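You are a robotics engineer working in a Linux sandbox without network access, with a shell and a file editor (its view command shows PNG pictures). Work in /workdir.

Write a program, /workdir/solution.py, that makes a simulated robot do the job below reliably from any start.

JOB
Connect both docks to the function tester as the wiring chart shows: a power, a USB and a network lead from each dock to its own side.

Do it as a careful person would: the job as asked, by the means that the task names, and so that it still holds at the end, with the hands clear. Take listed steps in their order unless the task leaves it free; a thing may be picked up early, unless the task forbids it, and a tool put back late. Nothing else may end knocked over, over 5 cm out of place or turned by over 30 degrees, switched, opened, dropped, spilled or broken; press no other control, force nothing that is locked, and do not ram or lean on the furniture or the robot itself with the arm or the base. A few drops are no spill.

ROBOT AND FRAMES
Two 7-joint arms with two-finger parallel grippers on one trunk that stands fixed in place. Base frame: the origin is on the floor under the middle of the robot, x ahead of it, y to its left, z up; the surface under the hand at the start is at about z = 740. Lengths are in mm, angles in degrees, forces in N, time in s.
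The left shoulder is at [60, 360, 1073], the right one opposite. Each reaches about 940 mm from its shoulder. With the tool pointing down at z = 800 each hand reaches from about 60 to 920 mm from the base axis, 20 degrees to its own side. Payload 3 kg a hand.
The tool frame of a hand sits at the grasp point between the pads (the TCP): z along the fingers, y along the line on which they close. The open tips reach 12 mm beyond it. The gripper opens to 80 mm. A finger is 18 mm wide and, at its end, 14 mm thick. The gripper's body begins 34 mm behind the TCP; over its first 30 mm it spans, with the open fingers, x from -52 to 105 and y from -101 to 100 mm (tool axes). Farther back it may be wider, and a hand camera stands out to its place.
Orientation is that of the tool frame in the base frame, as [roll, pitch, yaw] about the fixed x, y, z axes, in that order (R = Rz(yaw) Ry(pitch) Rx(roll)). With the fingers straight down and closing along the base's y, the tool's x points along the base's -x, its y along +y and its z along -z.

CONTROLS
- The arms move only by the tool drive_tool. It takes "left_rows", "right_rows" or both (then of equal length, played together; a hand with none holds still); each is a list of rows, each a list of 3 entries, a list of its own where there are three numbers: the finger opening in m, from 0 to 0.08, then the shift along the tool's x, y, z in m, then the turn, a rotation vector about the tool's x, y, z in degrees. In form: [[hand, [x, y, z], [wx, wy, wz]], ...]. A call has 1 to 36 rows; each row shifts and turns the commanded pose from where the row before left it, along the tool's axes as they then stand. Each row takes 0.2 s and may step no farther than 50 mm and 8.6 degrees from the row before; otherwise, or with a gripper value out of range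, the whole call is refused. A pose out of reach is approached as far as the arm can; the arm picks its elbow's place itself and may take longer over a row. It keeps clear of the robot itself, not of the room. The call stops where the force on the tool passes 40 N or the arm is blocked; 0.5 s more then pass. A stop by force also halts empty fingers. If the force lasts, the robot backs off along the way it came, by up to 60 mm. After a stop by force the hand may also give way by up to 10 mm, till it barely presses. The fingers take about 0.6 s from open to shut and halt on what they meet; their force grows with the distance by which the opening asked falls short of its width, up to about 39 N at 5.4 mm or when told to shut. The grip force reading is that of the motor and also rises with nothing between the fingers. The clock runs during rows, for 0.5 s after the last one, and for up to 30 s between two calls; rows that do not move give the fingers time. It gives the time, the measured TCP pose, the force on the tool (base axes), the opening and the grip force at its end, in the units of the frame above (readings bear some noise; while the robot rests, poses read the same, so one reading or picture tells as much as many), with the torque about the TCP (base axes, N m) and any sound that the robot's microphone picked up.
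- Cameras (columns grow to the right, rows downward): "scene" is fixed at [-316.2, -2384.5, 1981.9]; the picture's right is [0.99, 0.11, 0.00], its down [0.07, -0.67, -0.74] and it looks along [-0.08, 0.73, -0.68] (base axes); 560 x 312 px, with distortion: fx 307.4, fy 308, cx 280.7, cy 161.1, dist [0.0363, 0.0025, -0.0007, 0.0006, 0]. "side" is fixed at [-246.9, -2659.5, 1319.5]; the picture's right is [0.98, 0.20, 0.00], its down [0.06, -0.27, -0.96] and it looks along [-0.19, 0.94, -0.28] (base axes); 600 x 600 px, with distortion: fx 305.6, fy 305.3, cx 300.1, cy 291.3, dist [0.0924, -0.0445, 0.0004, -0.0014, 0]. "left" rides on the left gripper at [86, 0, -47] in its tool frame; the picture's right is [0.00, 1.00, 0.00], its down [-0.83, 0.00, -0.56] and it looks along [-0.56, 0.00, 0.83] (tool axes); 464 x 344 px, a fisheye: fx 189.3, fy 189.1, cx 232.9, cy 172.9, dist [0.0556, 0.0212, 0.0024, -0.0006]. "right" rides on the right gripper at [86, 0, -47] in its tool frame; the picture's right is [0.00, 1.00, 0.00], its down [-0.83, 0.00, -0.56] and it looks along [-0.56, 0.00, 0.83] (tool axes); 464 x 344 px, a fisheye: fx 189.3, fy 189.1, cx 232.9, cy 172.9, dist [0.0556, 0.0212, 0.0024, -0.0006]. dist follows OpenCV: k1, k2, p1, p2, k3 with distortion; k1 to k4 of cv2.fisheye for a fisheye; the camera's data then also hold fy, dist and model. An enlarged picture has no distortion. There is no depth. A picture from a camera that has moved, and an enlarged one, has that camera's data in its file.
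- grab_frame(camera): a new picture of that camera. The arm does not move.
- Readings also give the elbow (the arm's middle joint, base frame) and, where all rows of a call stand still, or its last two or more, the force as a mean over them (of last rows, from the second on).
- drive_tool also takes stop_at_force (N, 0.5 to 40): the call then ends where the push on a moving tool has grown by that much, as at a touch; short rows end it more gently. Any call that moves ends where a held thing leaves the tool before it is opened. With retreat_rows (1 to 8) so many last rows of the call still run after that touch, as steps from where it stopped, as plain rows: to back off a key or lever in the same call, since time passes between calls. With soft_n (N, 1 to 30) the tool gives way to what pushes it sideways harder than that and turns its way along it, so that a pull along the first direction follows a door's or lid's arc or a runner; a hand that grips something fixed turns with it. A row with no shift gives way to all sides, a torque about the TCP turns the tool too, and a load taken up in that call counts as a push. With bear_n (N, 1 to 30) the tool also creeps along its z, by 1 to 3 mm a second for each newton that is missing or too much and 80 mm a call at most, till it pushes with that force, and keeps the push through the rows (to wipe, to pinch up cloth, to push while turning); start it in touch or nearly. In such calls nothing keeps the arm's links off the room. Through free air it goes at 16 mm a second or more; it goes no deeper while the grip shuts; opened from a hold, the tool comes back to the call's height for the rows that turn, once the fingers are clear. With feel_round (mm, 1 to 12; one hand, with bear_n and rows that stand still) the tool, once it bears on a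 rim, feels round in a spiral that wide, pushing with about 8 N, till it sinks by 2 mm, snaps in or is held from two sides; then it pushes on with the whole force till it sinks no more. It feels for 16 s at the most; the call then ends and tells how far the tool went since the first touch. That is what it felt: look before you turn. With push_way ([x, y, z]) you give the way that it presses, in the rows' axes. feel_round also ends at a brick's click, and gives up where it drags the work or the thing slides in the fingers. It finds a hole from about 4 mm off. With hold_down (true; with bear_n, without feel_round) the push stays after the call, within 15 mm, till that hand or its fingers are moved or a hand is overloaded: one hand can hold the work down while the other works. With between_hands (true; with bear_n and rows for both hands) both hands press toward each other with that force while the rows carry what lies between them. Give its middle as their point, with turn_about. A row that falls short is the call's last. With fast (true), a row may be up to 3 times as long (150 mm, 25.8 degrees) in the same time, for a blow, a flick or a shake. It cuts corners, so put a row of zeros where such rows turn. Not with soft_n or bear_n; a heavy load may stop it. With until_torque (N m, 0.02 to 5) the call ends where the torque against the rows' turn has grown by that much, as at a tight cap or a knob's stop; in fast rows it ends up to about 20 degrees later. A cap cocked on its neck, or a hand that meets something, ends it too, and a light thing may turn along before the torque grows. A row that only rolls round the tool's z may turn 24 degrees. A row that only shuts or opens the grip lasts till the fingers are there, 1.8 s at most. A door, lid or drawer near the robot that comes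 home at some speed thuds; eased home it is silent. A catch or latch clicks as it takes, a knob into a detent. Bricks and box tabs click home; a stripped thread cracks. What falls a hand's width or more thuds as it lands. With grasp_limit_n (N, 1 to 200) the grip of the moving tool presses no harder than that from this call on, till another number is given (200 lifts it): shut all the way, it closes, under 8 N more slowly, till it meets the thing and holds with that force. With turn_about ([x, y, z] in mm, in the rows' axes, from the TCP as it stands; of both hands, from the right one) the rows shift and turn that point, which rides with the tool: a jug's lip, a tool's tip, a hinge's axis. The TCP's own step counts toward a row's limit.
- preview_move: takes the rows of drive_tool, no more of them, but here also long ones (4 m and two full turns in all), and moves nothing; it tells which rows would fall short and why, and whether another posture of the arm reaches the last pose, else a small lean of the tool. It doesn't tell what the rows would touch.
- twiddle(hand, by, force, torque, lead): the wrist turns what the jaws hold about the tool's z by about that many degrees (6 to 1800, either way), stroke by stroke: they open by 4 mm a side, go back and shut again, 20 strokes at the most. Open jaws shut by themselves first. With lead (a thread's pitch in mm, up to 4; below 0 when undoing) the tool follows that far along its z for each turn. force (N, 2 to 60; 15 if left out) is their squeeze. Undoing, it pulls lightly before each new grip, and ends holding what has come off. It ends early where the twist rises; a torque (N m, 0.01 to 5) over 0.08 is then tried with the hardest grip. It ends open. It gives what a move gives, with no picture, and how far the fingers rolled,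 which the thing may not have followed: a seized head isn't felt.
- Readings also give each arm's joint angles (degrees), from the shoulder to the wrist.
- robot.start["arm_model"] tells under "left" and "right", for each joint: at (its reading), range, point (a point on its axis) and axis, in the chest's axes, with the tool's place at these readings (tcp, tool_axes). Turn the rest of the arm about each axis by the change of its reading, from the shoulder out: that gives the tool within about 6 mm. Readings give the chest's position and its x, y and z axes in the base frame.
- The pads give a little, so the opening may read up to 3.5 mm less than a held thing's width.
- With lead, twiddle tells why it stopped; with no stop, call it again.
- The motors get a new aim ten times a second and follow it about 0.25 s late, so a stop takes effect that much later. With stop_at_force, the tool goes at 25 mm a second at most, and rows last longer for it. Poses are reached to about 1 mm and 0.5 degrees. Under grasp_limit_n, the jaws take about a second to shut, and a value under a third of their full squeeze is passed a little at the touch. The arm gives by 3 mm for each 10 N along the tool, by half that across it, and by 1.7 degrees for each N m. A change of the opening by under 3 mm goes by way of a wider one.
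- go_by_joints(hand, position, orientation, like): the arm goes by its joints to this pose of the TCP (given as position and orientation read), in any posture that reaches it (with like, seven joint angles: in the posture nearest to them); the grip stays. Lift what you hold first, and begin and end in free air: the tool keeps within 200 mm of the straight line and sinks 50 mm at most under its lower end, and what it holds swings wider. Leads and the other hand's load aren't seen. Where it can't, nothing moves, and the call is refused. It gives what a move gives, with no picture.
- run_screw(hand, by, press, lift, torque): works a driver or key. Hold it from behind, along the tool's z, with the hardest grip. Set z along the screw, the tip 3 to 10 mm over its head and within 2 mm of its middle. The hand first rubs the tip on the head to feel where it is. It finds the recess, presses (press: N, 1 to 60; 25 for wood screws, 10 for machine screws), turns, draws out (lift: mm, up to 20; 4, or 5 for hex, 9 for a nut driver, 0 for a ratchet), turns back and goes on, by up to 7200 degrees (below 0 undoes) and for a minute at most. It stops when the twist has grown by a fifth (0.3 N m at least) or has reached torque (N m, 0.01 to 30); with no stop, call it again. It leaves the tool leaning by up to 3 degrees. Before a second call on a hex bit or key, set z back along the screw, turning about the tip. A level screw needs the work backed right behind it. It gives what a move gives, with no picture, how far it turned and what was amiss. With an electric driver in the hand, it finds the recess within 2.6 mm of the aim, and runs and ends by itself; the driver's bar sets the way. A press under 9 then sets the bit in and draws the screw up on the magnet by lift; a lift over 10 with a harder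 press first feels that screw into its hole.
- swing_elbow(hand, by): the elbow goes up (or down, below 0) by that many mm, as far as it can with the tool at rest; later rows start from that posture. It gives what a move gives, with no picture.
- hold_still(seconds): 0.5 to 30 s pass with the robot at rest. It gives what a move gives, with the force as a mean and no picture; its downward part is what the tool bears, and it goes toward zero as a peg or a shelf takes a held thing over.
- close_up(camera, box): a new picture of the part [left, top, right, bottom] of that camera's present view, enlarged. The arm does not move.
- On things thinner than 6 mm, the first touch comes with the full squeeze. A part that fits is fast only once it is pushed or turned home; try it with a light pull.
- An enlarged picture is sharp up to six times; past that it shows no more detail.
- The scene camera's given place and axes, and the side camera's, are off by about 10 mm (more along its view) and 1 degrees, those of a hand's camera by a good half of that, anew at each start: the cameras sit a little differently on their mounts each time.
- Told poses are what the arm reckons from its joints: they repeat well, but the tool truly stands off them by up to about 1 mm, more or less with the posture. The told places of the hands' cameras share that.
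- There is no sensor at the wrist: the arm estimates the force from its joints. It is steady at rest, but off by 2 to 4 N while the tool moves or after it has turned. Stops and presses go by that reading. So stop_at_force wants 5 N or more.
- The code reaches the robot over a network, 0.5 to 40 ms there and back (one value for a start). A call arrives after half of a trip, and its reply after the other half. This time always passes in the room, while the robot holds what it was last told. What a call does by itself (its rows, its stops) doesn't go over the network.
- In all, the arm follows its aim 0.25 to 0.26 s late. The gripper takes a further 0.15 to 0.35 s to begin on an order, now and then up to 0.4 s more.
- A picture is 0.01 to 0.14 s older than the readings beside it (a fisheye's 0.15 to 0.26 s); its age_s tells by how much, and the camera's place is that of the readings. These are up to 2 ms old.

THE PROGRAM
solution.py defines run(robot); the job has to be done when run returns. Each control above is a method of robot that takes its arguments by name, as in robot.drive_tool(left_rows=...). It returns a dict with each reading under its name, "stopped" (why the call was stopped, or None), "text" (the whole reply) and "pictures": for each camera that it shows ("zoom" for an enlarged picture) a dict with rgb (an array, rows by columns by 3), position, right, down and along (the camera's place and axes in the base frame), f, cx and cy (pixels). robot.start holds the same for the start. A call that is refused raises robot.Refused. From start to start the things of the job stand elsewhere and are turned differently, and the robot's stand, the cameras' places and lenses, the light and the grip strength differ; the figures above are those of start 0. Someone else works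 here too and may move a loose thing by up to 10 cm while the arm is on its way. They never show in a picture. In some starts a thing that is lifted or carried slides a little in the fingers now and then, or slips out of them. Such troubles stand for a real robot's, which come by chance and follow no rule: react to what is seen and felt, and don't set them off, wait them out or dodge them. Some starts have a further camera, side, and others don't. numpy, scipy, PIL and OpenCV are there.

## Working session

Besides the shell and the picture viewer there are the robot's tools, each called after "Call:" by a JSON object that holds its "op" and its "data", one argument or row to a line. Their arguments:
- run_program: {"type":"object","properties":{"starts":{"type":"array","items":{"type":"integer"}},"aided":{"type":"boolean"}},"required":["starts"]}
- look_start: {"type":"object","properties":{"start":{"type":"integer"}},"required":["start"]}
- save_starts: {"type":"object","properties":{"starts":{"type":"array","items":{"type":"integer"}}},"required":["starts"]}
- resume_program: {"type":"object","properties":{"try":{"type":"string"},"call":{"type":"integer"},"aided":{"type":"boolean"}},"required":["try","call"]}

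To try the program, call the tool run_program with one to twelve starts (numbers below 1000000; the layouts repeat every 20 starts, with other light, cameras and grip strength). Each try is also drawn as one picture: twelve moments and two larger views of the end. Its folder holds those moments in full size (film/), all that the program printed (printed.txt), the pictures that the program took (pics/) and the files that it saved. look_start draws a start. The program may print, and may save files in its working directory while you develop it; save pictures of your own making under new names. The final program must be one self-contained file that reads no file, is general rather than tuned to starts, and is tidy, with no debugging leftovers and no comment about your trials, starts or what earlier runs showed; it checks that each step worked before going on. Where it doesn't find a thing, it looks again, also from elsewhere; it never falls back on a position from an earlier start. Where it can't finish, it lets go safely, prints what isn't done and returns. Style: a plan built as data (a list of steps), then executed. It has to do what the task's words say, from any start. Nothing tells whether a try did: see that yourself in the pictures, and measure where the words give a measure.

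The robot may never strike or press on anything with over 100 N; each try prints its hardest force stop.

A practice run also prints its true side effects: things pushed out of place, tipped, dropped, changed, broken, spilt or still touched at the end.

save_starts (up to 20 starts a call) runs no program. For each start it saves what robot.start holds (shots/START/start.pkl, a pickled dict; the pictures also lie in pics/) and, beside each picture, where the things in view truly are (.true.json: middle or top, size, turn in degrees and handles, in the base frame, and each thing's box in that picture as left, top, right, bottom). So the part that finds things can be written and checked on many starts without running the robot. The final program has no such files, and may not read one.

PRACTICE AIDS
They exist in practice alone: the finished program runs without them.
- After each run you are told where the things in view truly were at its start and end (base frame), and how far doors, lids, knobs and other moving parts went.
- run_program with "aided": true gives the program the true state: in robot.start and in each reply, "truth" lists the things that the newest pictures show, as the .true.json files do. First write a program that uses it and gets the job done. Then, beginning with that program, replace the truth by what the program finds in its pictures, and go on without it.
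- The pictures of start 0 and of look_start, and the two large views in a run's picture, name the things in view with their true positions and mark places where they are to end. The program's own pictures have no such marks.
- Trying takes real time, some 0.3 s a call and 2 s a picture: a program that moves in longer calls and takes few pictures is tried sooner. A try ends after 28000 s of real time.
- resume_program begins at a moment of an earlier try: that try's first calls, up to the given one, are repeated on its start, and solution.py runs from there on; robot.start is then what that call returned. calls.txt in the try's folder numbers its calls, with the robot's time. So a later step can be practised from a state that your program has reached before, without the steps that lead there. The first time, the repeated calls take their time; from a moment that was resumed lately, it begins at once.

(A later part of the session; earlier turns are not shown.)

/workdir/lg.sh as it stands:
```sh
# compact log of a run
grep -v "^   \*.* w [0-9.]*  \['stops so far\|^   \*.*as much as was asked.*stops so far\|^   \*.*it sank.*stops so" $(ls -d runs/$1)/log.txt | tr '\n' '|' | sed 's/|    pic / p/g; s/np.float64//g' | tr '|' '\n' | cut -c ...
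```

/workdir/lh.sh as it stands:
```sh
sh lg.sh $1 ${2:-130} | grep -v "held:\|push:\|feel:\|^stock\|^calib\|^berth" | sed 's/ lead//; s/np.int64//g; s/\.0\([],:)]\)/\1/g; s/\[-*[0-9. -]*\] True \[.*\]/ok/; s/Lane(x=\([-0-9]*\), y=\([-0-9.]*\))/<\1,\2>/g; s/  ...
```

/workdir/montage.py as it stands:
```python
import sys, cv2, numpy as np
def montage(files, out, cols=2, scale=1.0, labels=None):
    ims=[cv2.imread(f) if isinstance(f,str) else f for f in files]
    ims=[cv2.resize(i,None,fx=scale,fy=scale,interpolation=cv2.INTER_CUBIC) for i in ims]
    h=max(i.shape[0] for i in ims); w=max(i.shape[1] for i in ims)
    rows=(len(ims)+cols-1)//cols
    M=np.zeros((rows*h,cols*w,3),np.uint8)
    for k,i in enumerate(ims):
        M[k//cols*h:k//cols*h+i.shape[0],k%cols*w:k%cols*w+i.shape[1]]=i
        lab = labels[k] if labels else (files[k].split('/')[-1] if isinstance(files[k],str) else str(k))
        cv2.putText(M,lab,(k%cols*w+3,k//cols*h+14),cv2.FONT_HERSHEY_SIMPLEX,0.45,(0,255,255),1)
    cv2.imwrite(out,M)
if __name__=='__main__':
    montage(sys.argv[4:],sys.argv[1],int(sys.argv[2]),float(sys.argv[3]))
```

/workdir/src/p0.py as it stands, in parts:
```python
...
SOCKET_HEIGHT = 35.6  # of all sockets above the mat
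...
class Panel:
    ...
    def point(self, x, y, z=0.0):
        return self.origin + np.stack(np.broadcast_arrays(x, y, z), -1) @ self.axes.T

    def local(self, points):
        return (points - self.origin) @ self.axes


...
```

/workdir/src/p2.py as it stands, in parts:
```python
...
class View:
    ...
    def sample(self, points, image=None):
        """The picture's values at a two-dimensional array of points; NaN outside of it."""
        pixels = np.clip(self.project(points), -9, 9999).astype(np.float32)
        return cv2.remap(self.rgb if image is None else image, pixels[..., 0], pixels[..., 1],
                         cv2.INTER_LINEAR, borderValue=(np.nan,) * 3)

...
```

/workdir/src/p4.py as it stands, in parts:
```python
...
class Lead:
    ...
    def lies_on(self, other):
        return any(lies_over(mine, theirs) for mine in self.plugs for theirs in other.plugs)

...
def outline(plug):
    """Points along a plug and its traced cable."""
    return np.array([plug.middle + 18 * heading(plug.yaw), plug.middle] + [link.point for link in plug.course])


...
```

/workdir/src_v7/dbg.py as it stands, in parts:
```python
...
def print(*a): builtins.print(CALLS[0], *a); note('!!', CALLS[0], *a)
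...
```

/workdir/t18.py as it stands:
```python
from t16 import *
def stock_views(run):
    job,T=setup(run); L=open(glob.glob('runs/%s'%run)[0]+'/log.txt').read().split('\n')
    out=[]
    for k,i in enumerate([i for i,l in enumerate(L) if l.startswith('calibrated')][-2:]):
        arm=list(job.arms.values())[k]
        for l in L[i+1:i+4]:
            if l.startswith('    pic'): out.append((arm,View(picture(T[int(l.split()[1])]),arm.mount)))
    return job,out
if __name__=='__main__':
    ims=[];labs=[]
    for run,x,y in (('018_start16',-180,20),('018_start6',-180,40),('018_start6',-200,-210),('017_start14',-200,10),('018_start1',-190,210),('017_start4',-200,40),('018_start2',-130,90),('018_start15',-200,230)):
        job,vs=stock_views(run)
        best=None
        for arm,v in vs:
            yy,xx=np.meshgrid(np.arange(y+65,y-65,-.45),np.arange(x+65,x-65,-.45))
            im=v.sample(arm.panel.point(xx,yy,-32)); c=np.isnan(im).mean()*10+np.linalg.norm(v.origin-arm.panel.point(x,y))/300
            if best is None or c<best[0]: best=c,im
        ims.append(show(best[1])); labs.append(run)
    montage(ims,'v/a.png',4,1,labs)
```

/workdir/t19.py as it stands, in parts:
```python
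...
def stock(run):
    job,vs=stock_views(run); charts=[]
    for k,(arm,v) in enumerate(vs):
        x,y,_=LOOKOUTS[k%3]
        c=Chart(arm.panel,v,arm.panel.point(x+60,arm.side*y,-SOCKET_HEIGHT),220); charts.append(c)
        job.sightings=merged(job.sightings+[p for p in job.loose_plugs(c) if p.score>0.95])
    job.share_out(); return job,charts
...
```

```bash
cd /workdir && sh lh.sh 033_start74 400 | cut -c1-230 | head -90; python3 pics.py 033_start74 4 0.9 20-130 | true; ls runs/033_start74/pics | head -30
```

```text
    pic 10 p15 p20 p25 p32 p37 p41 p45
lay out r.net [<-75,-254>, <-50,-335>]  p127
== r.net (23,-367 -30°) (51,-323 -30°) lift r.at [ -96. -245.] to <-75,-254> G cost 1.2 open 18 yaw 28 z 0.6 width 2.0 p143 p162
== r.net (-70,-287 0°) (-71,-230 6°)
lay out l.USB [<-60,319>, <-50,345>]  p172
== l.USB (-149,240 24°) (-171,287 24°) p175 move l.USB (-171,287 25°) by 17.0 at 4.0 G cost 0.6 open 29 yaw 25 z 0.0 width 15.9 L (-70,343 0°) p196
== l.USB (-138,236 -42°) (-69,342 0°) p199 move l.USB (-139,237 -41° 0.89) by 17.0 at 4.0 G cost 0.0 open 29 yaw -41 z 0.4 width 15.9 L (-86,285 0° 0.89) p220
== l.USB (-84,284 0°) (-69,341 -6°)
lay out r.USB [<-155,-54>, <-100,-55>] covered p230
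== r.USB (-94,-71 -18°) (-79,-19 -12°) lift r.at [-244.    2.] to <-155,-54> G cost 0.0 open 18 yaw 76 z -0.4 width 2.6 p246
  taken <-155,-54> p251 p277
== r.USB (-99,192 0°) (-103,256 0°) p281 p285 p290 p301 p305 p309
lay out l.pow [<-155,54>, <-100,45>]  p320
== l.pow (-58,15 54°) (-64,43 54°)
  topple l.0 0 [ 0.81 -0.59 -0.  ] [np.float32(1.1299195), np.float32(1.2780011)] p332
== l.pow (-48,7 48° 1.24) (-57,33 72°) lift l.at [-105. -132.] to <-155,54> G cost 0.0 open 18 yaw -3 z 0.2 width 3.1 p350 p374
== l.pow (-124,86 -6°) (-166,85 -18° 1.14)
lay out r.pow [<-100,-154>, <-50,-355>]  p384 p387 p391 p395 p399 p403 p409
== r.pow (-153,16 -6°) (-222,92 168° 1.04) p415
!! 415 sort_out right: the plug is no longer where it was p419 p423 p427 p437 p441 p446
lay out r.USB [<-155,-54>, <-100,-55>]  p451
== r.USB (-99,192 0°) (-103,257 0°) lift r.at [-264.  223.] to <-155,-54> G cost 0.0 open 18 yaw 99 z -0.0 width 2.0 p476 p496
== r.USB (-154,-87 0°) (-159,-22 0°)
lay out r.pow [<-100,-154>, <-50,-355>] covered p499 p502 p506 p510 p514 p518 p524
== r.pow (-152,16 -6°) (-224,93 168° 1.03) p530
!! 530 sort_out right: the plug is no longer where it was p534 p538 p542 p552 p556 p561
lay out r.pow [<-100,-154>, <-50,-355>] covered p573 p576 p580 p584 p588 p592 p598
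== r.pow (-153,16 -6°) (-224,92 168° 1.00) p604
!! 604 sort_out right: the plug is no longer where it was p608 p612 p616 p626 p630 p635
lay out r.pow [<-100,-154>, <-50,-355>] covered p647 p650 p654 p658 p662 p666 p672
== r.pow (-152,16 -6°) (-222,92 168° 1.04) p678
!! 678 sort_out right: the plug is no longer where it was p682 p686 p690 p700 p704 p709
lay out l.pow [<-50,405>, <-50,-355>] covered p715
== l.pow (-165,85 -18° 1.13) (-124,86 -6°) p719 move l.pow (-170,87 161°) by 12.0 at 4.0 G cost 2.6 open 33 yaw -175 z 10.6 width 10.7 L (-110,40 -95°) p751
== l.pow (-94,38 78°) (-125,97 0°) p755 move l.pow (-125,97 -1°) by 12.0 at 4.0 G cost 4.4 open 67 yaw -61 z 1.5 width 11.0 L (-78,130 0°) p779
== l.pow (-94,38 78°) (-75,130 0°) p782 p786 p791 p802 p806 p810
lay out r.pow [<-100,-154>, <-50,-355>]  p815
== r.pow (-168,28 90°) (-94,37 78°) lift r.at [-128. -129.] to <-100,-154> G cost 0.6 open 18 yaw 180 z -0.3 width 2.6 p836 p855
== r.pow (-102,-186 0°) (-112,-108 0°)
lay out l.pow [<-155,54>, <-100,45>]  p865 p868 p872 p877 p882 p886 p894
== l.pow (-77,129 0° 0.00) (-75,130 0°)
  topple l.0 -14 [-0.08  1.    0.  ] [np.float32(1.094764), np.float32(1.2318702)] p908 p911 p915 p920 p925 p929 p937
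== l.pow (-111,135 -6°) (-75,130 0° 0.00) lift l.at [-257.  112.] to <-155,54> G cost 5.2 open 18 yaw -170 z 3.1 width 0.0
!! 950 sort_out right: the fingers shut to 0.0 mm instead of 4 mm p968 p972 p976 p986 p990 p995
lay out l.pow [<-155,54>, <-100,45>]  p1000 p1003 p1007 p1012 p1017 p1021 p1029
== l.pow (-112,135 -6°) (-113,135 -6° 0.00) p1034 move l.pow (-113,135 -7°) by 12.0 at 4.0 G cost 1.7 open 33 yaw -31 z 0.8 width 11.0 L (-68,98 0°) p1056 p1059 p1063 p1068 p1073 p1077 p1085
== l.pow (-72,98 -18°) (-112,135 -6° 0.00) p1091 move l.pow (-73,99 -17°) by 12.0 at 4.0 G cost 0.0 open 24 yaw -17 z 1.0 width 11.0 L (-68,56 0°) p1111 p1114 p1118 p1123 p1128 p1132 p1140
== l.pow (-80,58 -24°) (-112,135 -6° 0.00)
lay out l.pow [<-155,54>, <-100,45>]  p1146 p1149 p1153 p1158 p1163 p1167 p1175
== l.pow (-80,58 -24°) (-112,135 -6° 0.00) lift l.at [-256.  108.] to <-155,54> G cost 4.6 open 18 yaw -15 z -0.3 width 0.0
!! 1185 sort_out right: the fingers shut to 0.0 mm instead of 4 mm p1203 p1207 p1211 p1221 p1225 p1230
lay out l.pow [<-155,54>, <-100,45>]  p1236 p1239 p1243 p1248 p1253 p1257 p1265
== l.pow (-81,58 -24°) (-80,58 -24° 0.00) lift l.at [-256.  111.] to <-155,54> G cost 6.3 open 18 yaw -13 z 0.1 width 2.1
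   * 1277 l [301.1 111.1 861. ] F [ -5.3   0.1 -15.5] w 2.0 stopped (l.hand): the force on the tool passed its limit at 42 N (the re 
!! 1277 sort_out right: the l.arm was stopped on its way
   * 1285 l [319.4 156.2 996.5] F [ 0.1  1.1 -0.5] w 45.9  ['heard: thud'] p1295 p1299 p1303 p1313 p1317 p1322
lay out l.net [<-50,405>, <-100,185>]  p1327
== l.net (-145,159 6° 1.25) (-139,178 0° 1.23) p1331 move l.net (-144,160 7°) by 4.0 at 32.0 G cost 3.0 open 16 yaw 7 z 3.7 width 2.0 L (-86,140 0°) p1352
== l.net (-88,139 18°) (-139,177 6°) p1356 move l.net (-140,176 2°) by 15.0 at 4.0 G cost 0.0 open 27 yaw 2 z 0.4 width 14.2 L (-86,198 0°) p1376
== l.net (-88,138 18°) (-85,198 6°) p1386
== r.pow (-102,-187 0°) (-112,-109 0°) p1389 plug (-112,-109 -3°) -> -104.0 0.0 G cost 0.0 open 24 yaw -3 z 1.1 width 11.0 ok p1416
== r.pow [-184] (-98,-190 -30°) p1419 plug (-98,-189 -27°) -> -184.0 0.0 G cost 0.0 open 24 yaw -27 z 1.0 width 11.0 ok p1447
== r.net (-71,-288 0°) (-71,-230 6°) p1450 plug (-71,-230 6°) -> -32.0 0.0 G cost 0.0 open 27 yaw 6 z 1.4 width 14.2 ok p1480
== r.net [-256] (-72,-271 -54°) p1483 plug (-73,-271 -56°) -> -256.0 1.0 G cost 1.0 open 33 yaw -40 z 1.0 width 14.2 ok p1513
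== r.USB (-154,-87 0°) (-159,-24 0°) p1516 plug (-156,-87 -2°) -> -220.0 0.5 G cost 0.5 open 29 yaw -2 z 1.2 width 15.9 ok p1545
== r.USB [-68] (-151,-26 72°) p1548 plug (-151,-26 73° 0.89) -> -68.0 0.0 G cost 0.0 open 29 yaw 73 z 0.7 width 15.9 ok p1581 p1585
inspect {-104: (-0.75), -32: (-0.5), -68: (-0.75), -184: (-0.5), -256: (-0.25), -220: (-0.25)} p1596
== l.net (-87,138 18°) (-86,197 6°) p1600 plug (-88,138 20°) -> 32.0 0.0 G cost 0.0 open 27 yaw 20 z 0.6 width 14.2 ok p1628
== l.net [256] (-91,194 48°) p1632 plug (-90,194 49°) -> 256.0 0.0 G cost 0.0 open 27 yaw 49 z 0.3 width 14.2 ok p1665
== l.USB (-83,284 0°) (-68,341 -6°) p1669 plug (-85,285 1°) -> 68.0 0.0 G cost 0.0 open 29 yaw 1 z 0.8 width 15.9 ok p1699
== l.USB [220] (-70,326 66°) p1703 plug (-70,324 65°) -> 220.0 1.5 G cost 1.5 open 39 yaw 41 z 1.1 width 15.9 ok p1737 p1740 p1744 p1749 p1754 p1758 p1766
== l.pow (-216,111 -18°) (-217,123 -6° 0.00) p1772 plug (-217,111 -17°) -> 104.0 None move l.pow (-217,111 -17°) by 12.0 at 4.0 G cost 0.5 open 24 yaw -17 z 0.7 width 11.0 L (-171,79 0°) p1791 p1794 p1798 p1803 p1808 p1813 p1821
== l.pow (-171,81 -12°) (-217,123 -6° 0.00) p1828 plug (-171,81 -11°) -> 104.0 0.0 G cost 0.0 open 24 yaw -11 z 0.9 width 11.2 ok p1858 p1861 p1865 p1870 p1875 p1880 p1888
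== l.pow [184] (-217,123 -6° 0.00)
!! 1888 connect l.pow: no loose plug of the l.power lead was found p1893 p1896 p1900 p1905 p1910 p1914 p1922
== l.pow [184] (-217,123 -6° 0.00)
!! 1922 connect l.pow: no loose plug of the l.power lead was found p1927 p1930 p1934 p1939 p1944 p1949 p1957
== l.pow [184] (-217,123 -6° 0.00)
!! 1957 connect l.pow: no loose plug of the l.power lead was found p1962 p1965 p1969 p1974 p1979 p1983 p1991
== l.pow [184] (-217,123 -6° 0.00)
!! 1991 connect l.pow: no loose plug of the l.power lead was found p1996 p1999 p2003 p2008 p2013 p2017 p2025
== l.pow [184] (-217,123 -6° 0.00)
!! 2025 connect l.pow: no loose plug of the l.power lead was found p2030 p2033 p2037 p2042 p2047 p2051 p2059
== l.pow [184] (-217,123 -6° 0.00)
!! 2059 connect l.pow: no loose plug of the l.power lead was found p2064 p2067 p2071 p2076 p2081 p2085 p2093
== l.pow [184] (-217,123 -6° 0.00)
!! 2093 connect l.pow: no loose plug of the l.power lead was found p2098 p2101 p2105 p2110 p2115 p2119 p2127
== l.pow [184] (-217,123 -6° 0.00)
!! 2127 connect l.pow: no loose plug of the l.power lead was found p2132 p2135 p2139 p2144 p2149 p2153 p2161
== l.pow [184] (-217,123 -6° 0.00)
000_left.json
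000_left.png
000_right.json
000_right.png
000_scene.json
000_scene.png
000_side.json
000_side.png
008_left.json
008_left.png
012_zoom.json
012_zoom.png
018_zoom.json
018_zoom.png
024_zoom.json
024_zoom.png
030_zoom.json
030_zoom.png
038_zoom.json
038_zoom.png
044_zoom.json
044_zoom.png
049_zoom.json
049_zoom.png
053_zoom.json
053_zoom.png
062_zoom.json
062_zoom.png
067_zoom.json
067_zoom.png
```

```bash
cd /workdir && python3 pics.py 033_start74 4 0.95 49-60 100-127 230 277 301-309 320 332 350 374 384
```

```text
(no output)
```

View /workdir/v/a.png

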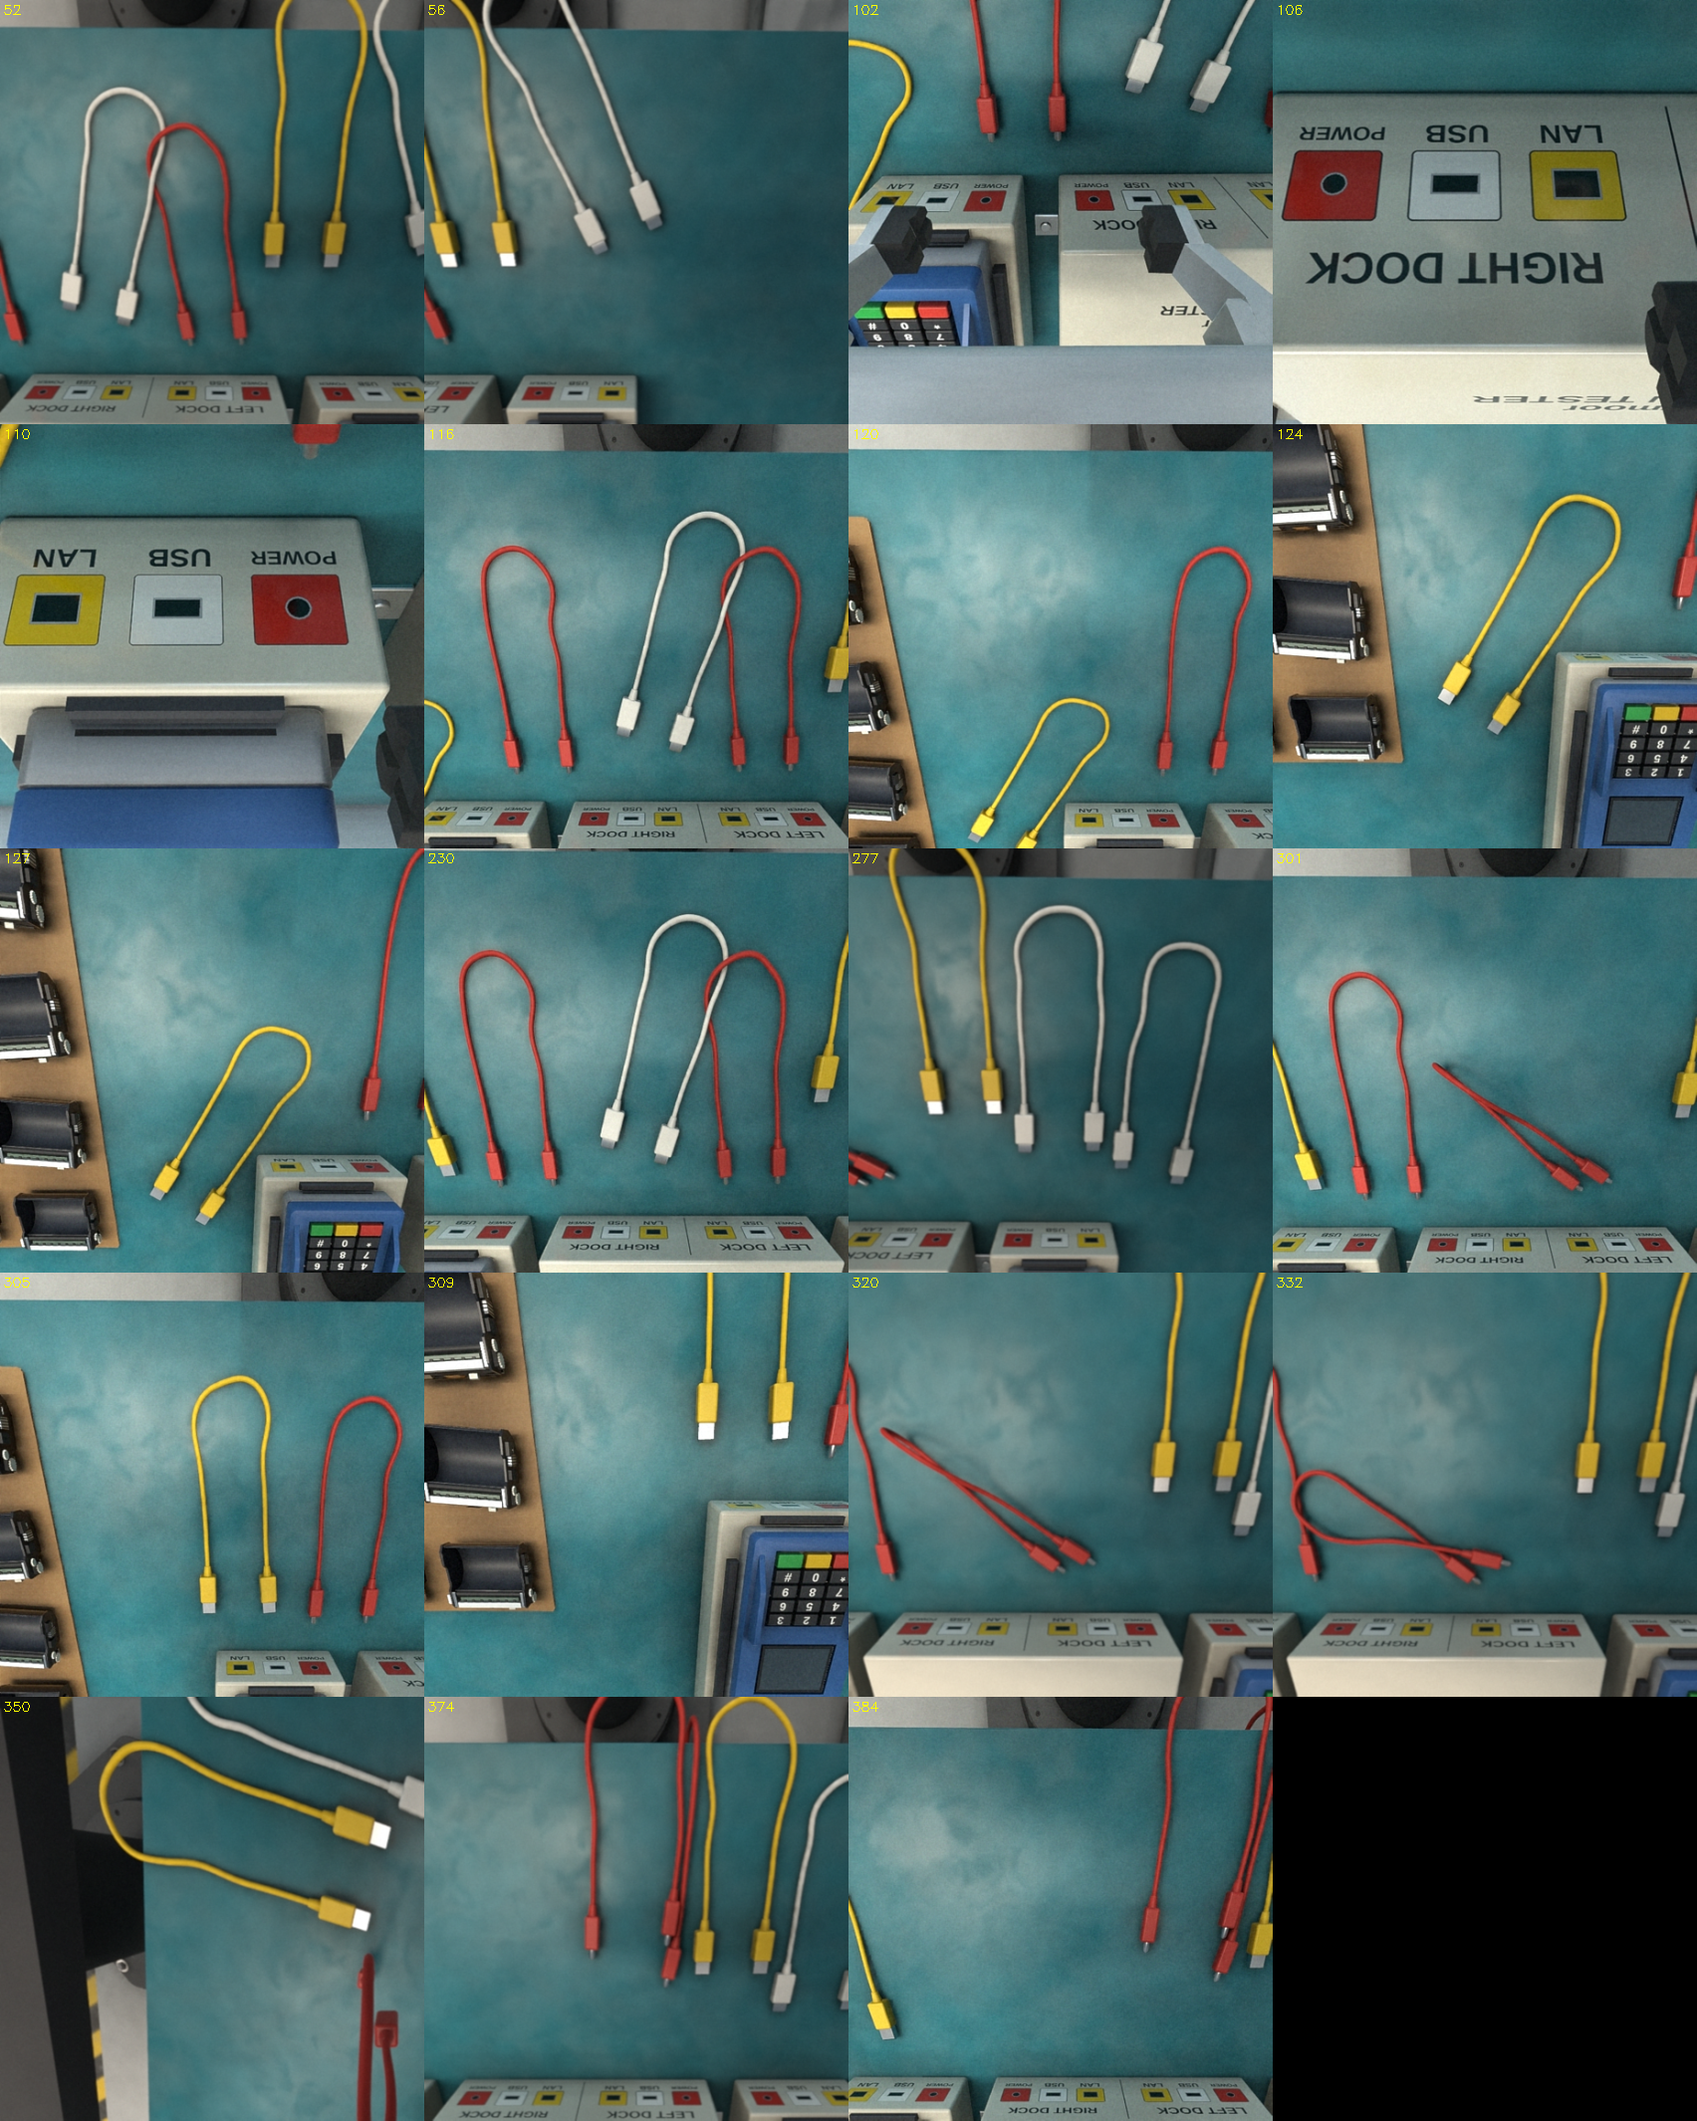

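```bash
cd /workdir && for d in runs/027_* runs/032_* runs/033_*; do n=$(basename $d); echo "$n: $(grep -c covered $d/log.txt) cov; $(grep -c topple $d/log.txt) top; calls $(wc -l < $d/calls.txt); $(grep -c '^!!' $d/log.txt) tr; $(grep covered $d/log.txt | head -2 | cut -c9-28 | tr '\n' ';')"; done; cat t23.py
```

```text
027_start20: 0 cov; 0 top; calls 848; 1 tr; 
027_start21: 1 cov; 0 top; calls 1102; 5 tr; left USB lead [Lane(;
027_start22: 0 cov; 0 top; calls 875; 1 tr; 
027_start23: 0 cov; 0 top; calls 741; 1 tr; 
027_start26: 0 cov; 0 top; calls 1574; 7 tr; 
027_start32: 2 cov; 0 top; calls 1065; 5 tr; right network lead [;right power lead [La;
027_start33: 0 cov; 0 top; calls 920; 5 tr; 
027_start34: 1 cov; 0 top; calls 1106; 20 tr; right USB lead [Lane;
027_start36: 0 cov; 0 top; calls 794; 1 tr; 
027_start37: 0 cov; 0 top; calls 936; 2 tr; 
027_start38: 0 cov; 0 top; calls 1061; 11 tr; 
027_start39: 0 cov; 0 top; calls 763; 1 tr; 
032_start44: 1 cov; 0 top; calls 1201; 2 tr; left network lead [L;
032_start45: 0 cov; 0 top; calls 797; 1 tr; 
032_start46: 0 cov; 0 top; calls 1244; 6 tr; 
032_start47: 0 cov; 1 top; calls 901; 1 tr; 
032_start48: 0 cov; 0 top; calls 1155; 1 tr; 
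032_start49: 0 cov; 0 top; calls 958; 2 tr; 
032_start50: 0 cov; 0 top; calls 767; 1 tr; 
032_start51: 0 cov; 0 top; calls 709; 1 tr; 
032_start53: 0 cov; 1 top; calls 899; 1 tr; 
032_start54: 1 cov; 2 top; calls 1188; 1 tr; right USB lead [Lane;
032_start55: 0 cov; 0 top; calls 942; 2 tr; 
032_start56: 0 cov; 0 top; calls 986; 1 tr; 
033_start60: 0 cov; 0 top; calls 917; 2 tr; 
033_start61: 1 cov; 1 top; calls 1025; 1 tr; left USB lead [Lane(;
033_start62: 0 cov; 0 top; calls 896; 1 tr; 
033_start63: 0 cov; 0 top; calls 752; 1 tr; 
033_start64: 0 cov; 1 top; calls 1046; 1 tr; 
033_start66: 1 cov; 1 top; calls 1406; 4 tr; right network lead [;
033_start68: 0 cov; 0 top; calls 855; 1 tr; 
033_start72: 1 cov; 2 top; calls 1196; 2 tr; right network lead [;
033_start74: 5 cov; 2 top; calls 2300; 19 tr; right USB lead [Lane;right power lead [La;
033_start77: 0 cov; 0 top; calls 1013; 3 tr; 
033_start78: 0 cov; 0 top; calls 816; 1 tr; 
033_start79: 0 cov; 0 top; calls 800; 2 tr; 
from t19 import *
from multiprocessing import Pool
def sim(run):
    job,charts=stock(run); job.active=job.arms['right']; job.allot_berths()
    out=run+' %d,%d '%tuple(job.panel.origin[:2].round())+str([tuple(int(v) for v in l.berth) for l in job.leads])+'\n'
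    moved=set()
    for k in range(16):
        m=job.next_lead()
        if not m: break
        l,lanes=m; l.handled+=1; t0=time.time()
        cov=any(o.lies_on(l) for o in job.leads if o is not l)
        if l in moved: c=charts[0]; job.hindrances=lambda *a:(0*c.cables,0*c.cables)
        else:
            mid=outline(l.plugs[0])[:MIDDLE].mean(0); c=min(charts,key=lambda c:np.linalg.norm(c.view.origin-mid)); job.__dict__.pop('hindrances',None)
        lifts=list(islice(job.lifts(l,job.middle_grips(l,c),l.front()),24)); job.active=job.arms[l.hand]
        lane, lift = next(((lane, lift) for lane in lanes[:16] if lifts and job.is_usable(l, lane) for lift in lifts if job.way_down(lift, lane)), (None, None))
        if lift: s='%s%s%s %.1f/%d y%d'%(lift.arm.hand[0],tuple(int(v) for v in lane),'' if lane==lanes[0] else '!',lift.grasp.cost,lift.grasp.opening,tool_yaw(lift.grasp.pose.rotation))
        else:
            x,y,_=job.ranked(l).mean(0); lane=Lane(np.clip(x+45,-85,-50),y+np.clip(lanes[0].y-y,-50,50)*(abs(lanes[0].y-y)<120)); s='PULL(%d,%d)%s'%(x,y,'' if not job.middle_grips(l,c) else ' unreachable %d'%len(lifts))
        out+=' | '+l.hand[0]+l.kind.name[0]+'*'*cov+' '+s+(' %.0fs'%(time.time()-t0) if time.time()-t0>12 else '')
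        P=job.panel; l.plugs=[]; moved.add(l)
        for sg in (-1,1):
            pts=[(lane.x-23-5*i,lane.y+sg*29,0) for i in range(23)]+[(lane.x-135-29*np.sin(a),lane.y+sg*29*np.cos(a),-sg*np.degrees(a)) for a in np.linspace(0,np.pi,19)]
            l.plugs.append(Plug(l.kind,P.point(lane.x,lane.y+sg*29,-30),0,1.4,[Link(P.point(x,y,-30),-w,1) for x,y,w in pts if x>-280]))
    return out
if __name__=='__main__':
    with Pool(2) as pool:
        for o in pool.imap(sim,sys.argv[1:]): print(o,flush=True)
```

```bash
cd /workdir && grep -H '^   \*\|^!!' runs/033*/log.txt runs/032*/log.txt | grep -v start74 | cut -c6-200; for d in runs/033_*; do echo $d $(grep ^inspect $d/log.txt | tail -2 | sed 's/np.float64//g' | tr -d '(){}' | cut -c8-100); done
```

```text
033_start60/log.txt:!! 756 connect left USB lead: the plug did not snap in
033_start60/log.txt:!! 917 All six leads are plugged in.
033_start61/log.txt:!! 1025 All six leads are plugged in.
033_start62/log.txt:!! 896 All six leads are plugged in.
033_start63/log.txt:!! 752 All six leads are plugged in.
033_start64/log.txt:!! 1046 All six leads are plugged in.
033_start66/log.txt:!! 404 sort_out right: a move was refused: it found no way there; nothing moved
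033_start66/log.txt:!! 456 sort_out right: a move was refused: it found no way there; nothing moved
033_start66/log.txt:   * 667 l [ 278.3 -241.3  752.4] F [-1.2 -0.9 -0.1] w 13.6 stopped in row 1 (left hand): the force on the tool passed its limit at 40  
033_start66/log.txt:!! 667 sort_out right: the fingers shut to 13.6 mm instead of 4 mm
033_start66/log.txt:!! 1408 All six leads are plugged in.
033_start68/log.txt:!! 855 All six leads are plugged in.
033_start72/log.txt:!! 924 connect left network lead: the lead slipped from the fingers
033_start72/log.txt:!! 1196 All six leads are plugged in.
033_start77/log.txt:!! 432 sort_out right: the lead slipped from the fingers
033_start77/log.txt:!! 788 connect left network lead: the lead slipped from the fingers
033_start77/log.txt:!! 1013 All six leads are plugged in.
033_start78/log.txt:!! 816 All six leads are plugged in.
033_start79/log.txt:!! 281 sort_out right: the lead slipped from the fingers
033_start79/log.txt:!! 800 All six leads are plugged in.
032_start44/log.txt:!! 733 connect right power lead: the plug sits askew in the fingers
032_start44/log.txt:!! 1201 All six leads are plugged in.
032_start45/log.txt:!! 797 All six leads are plugged in.
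032_start46/log.txt:!! 521 sort_out right: the plug lies out of reach
032_start46/log.txt:!! 611 sort_out right: the plug lies out of reach
032_start46/log.txt:!! 651 sort_out right: the plug lies out of reach
032_start46/log.txt:!! 692 sort_out right: the plug lies out of reach
032_start46/log.txt:!! 732 sort_out right: the plug lies out of reach
032_start46/log.txt:!! 1244 All six leads are plugged in.
032_start47/log.txt:!! 901 All six leads are plugged in.
032_start48/log.txt:!! 1155 All six leads are plugged in.
032_start49/log.txt:   * 278 l [366.2 304.1 754.2] F [ 0.3 -0.7 -0.1] w 9.4 stopped in row 1 (left hand): the force on the tool passed its limit at 40  
032_start49/log.txt:   * 890 l [478.2  35.1 755.8] F [0.9 1.  0.3] w 15.4 stopped in row 1 (left hand): the force on the tool passed its limit at 40  
032_start49/log.txt:!! 890 connect left power lead: the fingers shut to 15.4 mm instead of 12 mm
032_start49/log.txt:!! 958 All six leads are plugged in.
032_start50/log.txt:!! 767 All six leads are plugged in.
032_start51/log.txt:!! 709 All six leads are plugged in.
032_start53/log.txt:!! 899 All six leads are plugged in.
032_start54/log.txt:!! 1188 All six leads are plugged in.
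032_start55/log.txt:   * 782 l [464.2 379.7 754.4] F [-0.9 -2.   1.6] w 19.2 stopped in row 1 (left hand): the force on the tool passed its limit at 40  
032_start55/log.txt:!! 782 connect left USB lead: the fingers shut to 19.2 mm instead of 17 mm
032_start55/log.txt:!! 942 All six leads are plugged in.
032_start56/log.txt:!! 986 All six leads are plugged in.
runs/033_start60 32.0: -0.25, 68.0: -0.5, 104.0: -0.25, 256.0: -0.75, 220.0: -0.75, 184.0: -1.0 -104.0: -0.75, -32.0: -0.5, -68.0: -0.5, -184.0: -0.5, -256.0: -0.25, -220.0: -0.25
runs/033_start61 32.0: -0.5, 68.0: -0.5, 104.0: -0.5, 256.0: -0.25, 220.0: -0.5, 184.0: -0.5 -104.0: -1.0, -32.0: -0.75, -68.0: -0.75, -184.0: -1.0, -256.0: -1.0, -220.0: -1.0
runs/033_start62 32.0: -0.75, 68.0: -0.75, 104.0: -0.75, 256.0: -0.75, 220.0: -1.0, 184.0: -1.0 -104.0: -0.75, -32.0: -0.5, -68.0: -0.5, -184.0: -0.75, -256.0: -0.5, -220.0: -0.75
runs/033_start63 32.0: -0.5, 68.0: -0.5, 104.0: -0.5, 256.0: -0.5, 220.0: -0.5, 184.0: -0.75 -68.0: -0.5, -32.0: -0.25, -104.0: -0.75, -220.0: -1.0, -256.0: -1.0, -184.0: -1.0
runs/033_start64 32.0: -1.0, 68.0: -1.0, 104.0: -0.75, 256.0: -0.25, 220.0: -0.5, 184.0: -0.75 -104.0: -0.5, -32.0: -0.5, -68.0: -0.5, -184.0: -0.25, -256.0: -0.5, -220.0: -0.5
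runs/033_start66 32.0: -0.75, 68.0: -0.5, 104.0: -0.5, 256.0: -0.5, 220.0: -0.25, 184.0: -0.5 -104.0: -1.0, -32.0: -0.75, -68.0: -1.0, -184.0: -0.5, -256.0: -0.5, -220.0: -0.5
runs/033_start68 32.0: -0.5, 68.0: -0.75, 104.0: -0.75, 256.0: -0.25, 220.0: -0.25, 184.0: -0.25 -104.0: 0.0, -32.0: 0.25, -68.0: 0.0, -184.0: -0.5, -256.0: -0.75, -220.0: -0.5
runs/033_start72 32.0: -0.75, 68.0: -0.75, 104.0: -0.75, 256.0: -0.75, 220.0: -0.75, 184.0: -0.75 -104.0: -1.0, -32.0: -0.5, -68.0: -0.75, -184.0: -0.5, -256.0: -0.25, -220.0: -0.25
runs/033_start74 -104.0: -0.75, -32.0: -0.5, -68.0: -0.75, -184.0: -0.5, -256.0: -0.25, -220.0: -0.25 32.0: -0.25, 68.0: -0.25, 104.0: 0.25, 256.0: -0.75, 220.0: -0.5
runs/033_start77 32.0: -0.5, 68.0: -0.5, 104.0: -0.5, 256.0: 0.0, 220.0: -0.25, 184.0: -0.25 -104.0: -0.75, -32.0: -0.5, -68.0: -0.5, -184.0: -1.0, -256.0: -0.75, -220.0: -0.75
runs/033_start78 32.0: -0.5, 68.0: -0.75, 104.0: -0.75, 256.0: -0.75, 220.0: -0.75, 184.0: -1.0 -104.0: -1.0, -32.0: -0.75, -68.0: -1.0, -184.0: -0.5, -256.0: -0.25, -220.0: -0.5
runs/033_start79 32.0: 0.25, 68.0: 0.25, 104.0: 0.0, 256.0: 0.0, 220.0: 0.0, 184.0: -0.25 -104.0: -0.75, -32.0: -0.5, -68.0: -0.75, -184.0: -0.25, -256.0: -0.5, -220.0: -0.5
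```

```bash
cd /workdir && cat t19.py; cat > t32.py <<'E'
from t19 import *
from montage import montage
ims=[];names=[]
for run in sys.argv[1:]:
    job,charts=stock(run)
    pairs=[(a,b) for a in job.leads for b in job.leads if a is not b and a.lies_on(b)]
    print(run,[(str(a),str(b)) for a,b in pairs])
    done=set()
    for a,b in pairs:
        if (b,a) in done: continue
        done.add((a,b))
        mid=np.vstack([outline(p) for l in (a,b) for p in l.plugs]).mean(0)
        c=min(charts,key=lambda c:np.linalg.norm((c.view.origin-mid)[:2]))
        x,y,_=job.panel.local(mid)
        X,Y=np.meshgrid(x+np.arange(170,-170,-.7),y+np.arange(170,-170,-.7),indexing='ij')
        im=np.nan_to_num(c.view.sample(c.panel.point(X,Y,4-SOCKET_HEIGHT))).astype(np.uint8)[...,::-1].copy()
        ims.append(im); names.append('%s %s>%s %s'%(run[4:],a.hand[0]+a.kind.name[0],b.hand[0]+b.kind.name[0],'both' if (b,a) in pairs else ''))
montage(ims,'v/a.png',4,1,names)
E
time python3 t32.py 033_start61 033_start64 033_start66 033_start72 033_start74 032_start44 032_start46 027_start32 032_start53 033_start77 032_start56
```

```text
from t18 import *
def note(*a): pass
import t16; t16.note=note
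def stock(run):
    job,vs=stock_views(run); charts=[]
    for k,(arm,v) in enumerate(vs):
        x,y,_=LOOKOUTS[k%3]
        c=Chart(arm.panel,v,arm.panel.point(x+60,arm.side*y,-SOCKET_HEIGHT),220); charts.append(c)
        job.sightings=merged(job.sightings+[p for p in job.loose_plugs(c) if p.score>0.95])
    job.share_out(); return job,charts
def mosaic(job,charts,s=1.3):
    yy,xx=np.meshgrid(np.arange(400,-400,-s),np.arange(70,-310,-s)); pts=job.panel.point(xx,yy,7-SOCKET_HEIGHT)
    im=np.zeros(pts.shape); best=np.full(xx.shape,1e9)
    for c in charts:
        a=c.view.sample(pts); d=np.linalg.norm(pts-c.view.origin,axis=-1)+1e10*np.isnan(a[...,0]); m=d<best; im[m]=a[m]; best[m]=d[m]
    px=lambda p:(int(round((400-job.panel.local(p)[1])/s)),int(round((70-job.panel.local(p)[0])/s)))
    return show(im),px
if __name__=='__main__':
    ims=[];labs=[]
    for run in sys.argv[1:]:
        job,charts=stock(run); im,px=mosaic(job,charts)
        print(run,[len(p.course) for l in job.leads for p in l.plugs])
        for l in job.leads:
            for p in l.plugs:
                for k in p.course: cv2.circle(im,px(k.point),1,(255,0,255) if k.shown>.5 else (0,0,0),-1)
        for a,b in combinations(job.leads,2):
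            c=[[(int(i),'+' if t else '-',float(m),float(h)) for i,t,m,h in crossings(p,q)] for p in a.plugs for q in b.plugs]
            if any(c): print('   ',a,'/',b,' | '.join(' '.join('%d%s(%.1f,%.1f)'%x for x in cc) for cc in c))
        ims.append(im); labs.append(run)
    montage(ims,'v/a.png',2,1,labs)
033_start61 [('left USB lead', 'left network lead'), ('left network lead', 'left USB lead')]
033_start64 [('right power lead', 'right network lead'), ('left network lead', 'left power lead')]
033_start66 [('right power lead', 'right network lead'), ('right network lead', 'right power lead'), ('left power lead', 'right USB lead')]
033_start72 [('right power lead', 'right network lead'), ('right network lead', 'right power lead')]
033_start74 [('right USB lead', 'left power lead'), ('left power lead', 'right USB lead')]
032_start44 [('right power lead', 'right network lead'), ('left network lead', 'left power lead')]
032_start46 [('right power lead', 'right network lead'), ('right network lead', 'right power lead'), ('left power lead', 'right USB lead')]
027_start32 [('right power lead', 'right network lead'), ('right network lead', 'right power lead')]
032_start53 [('left network lead', 'left power lead')]
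033_start77 [('right power lead', 'right USB lead'), ('left network lead', 'left USB lead')]
032_start56 [('right USB lead', 'left power lead'), ('left power lead', 'right USB lead')]
real	2m12.466s
user	2m25.695s
sys	0m8.086s
```

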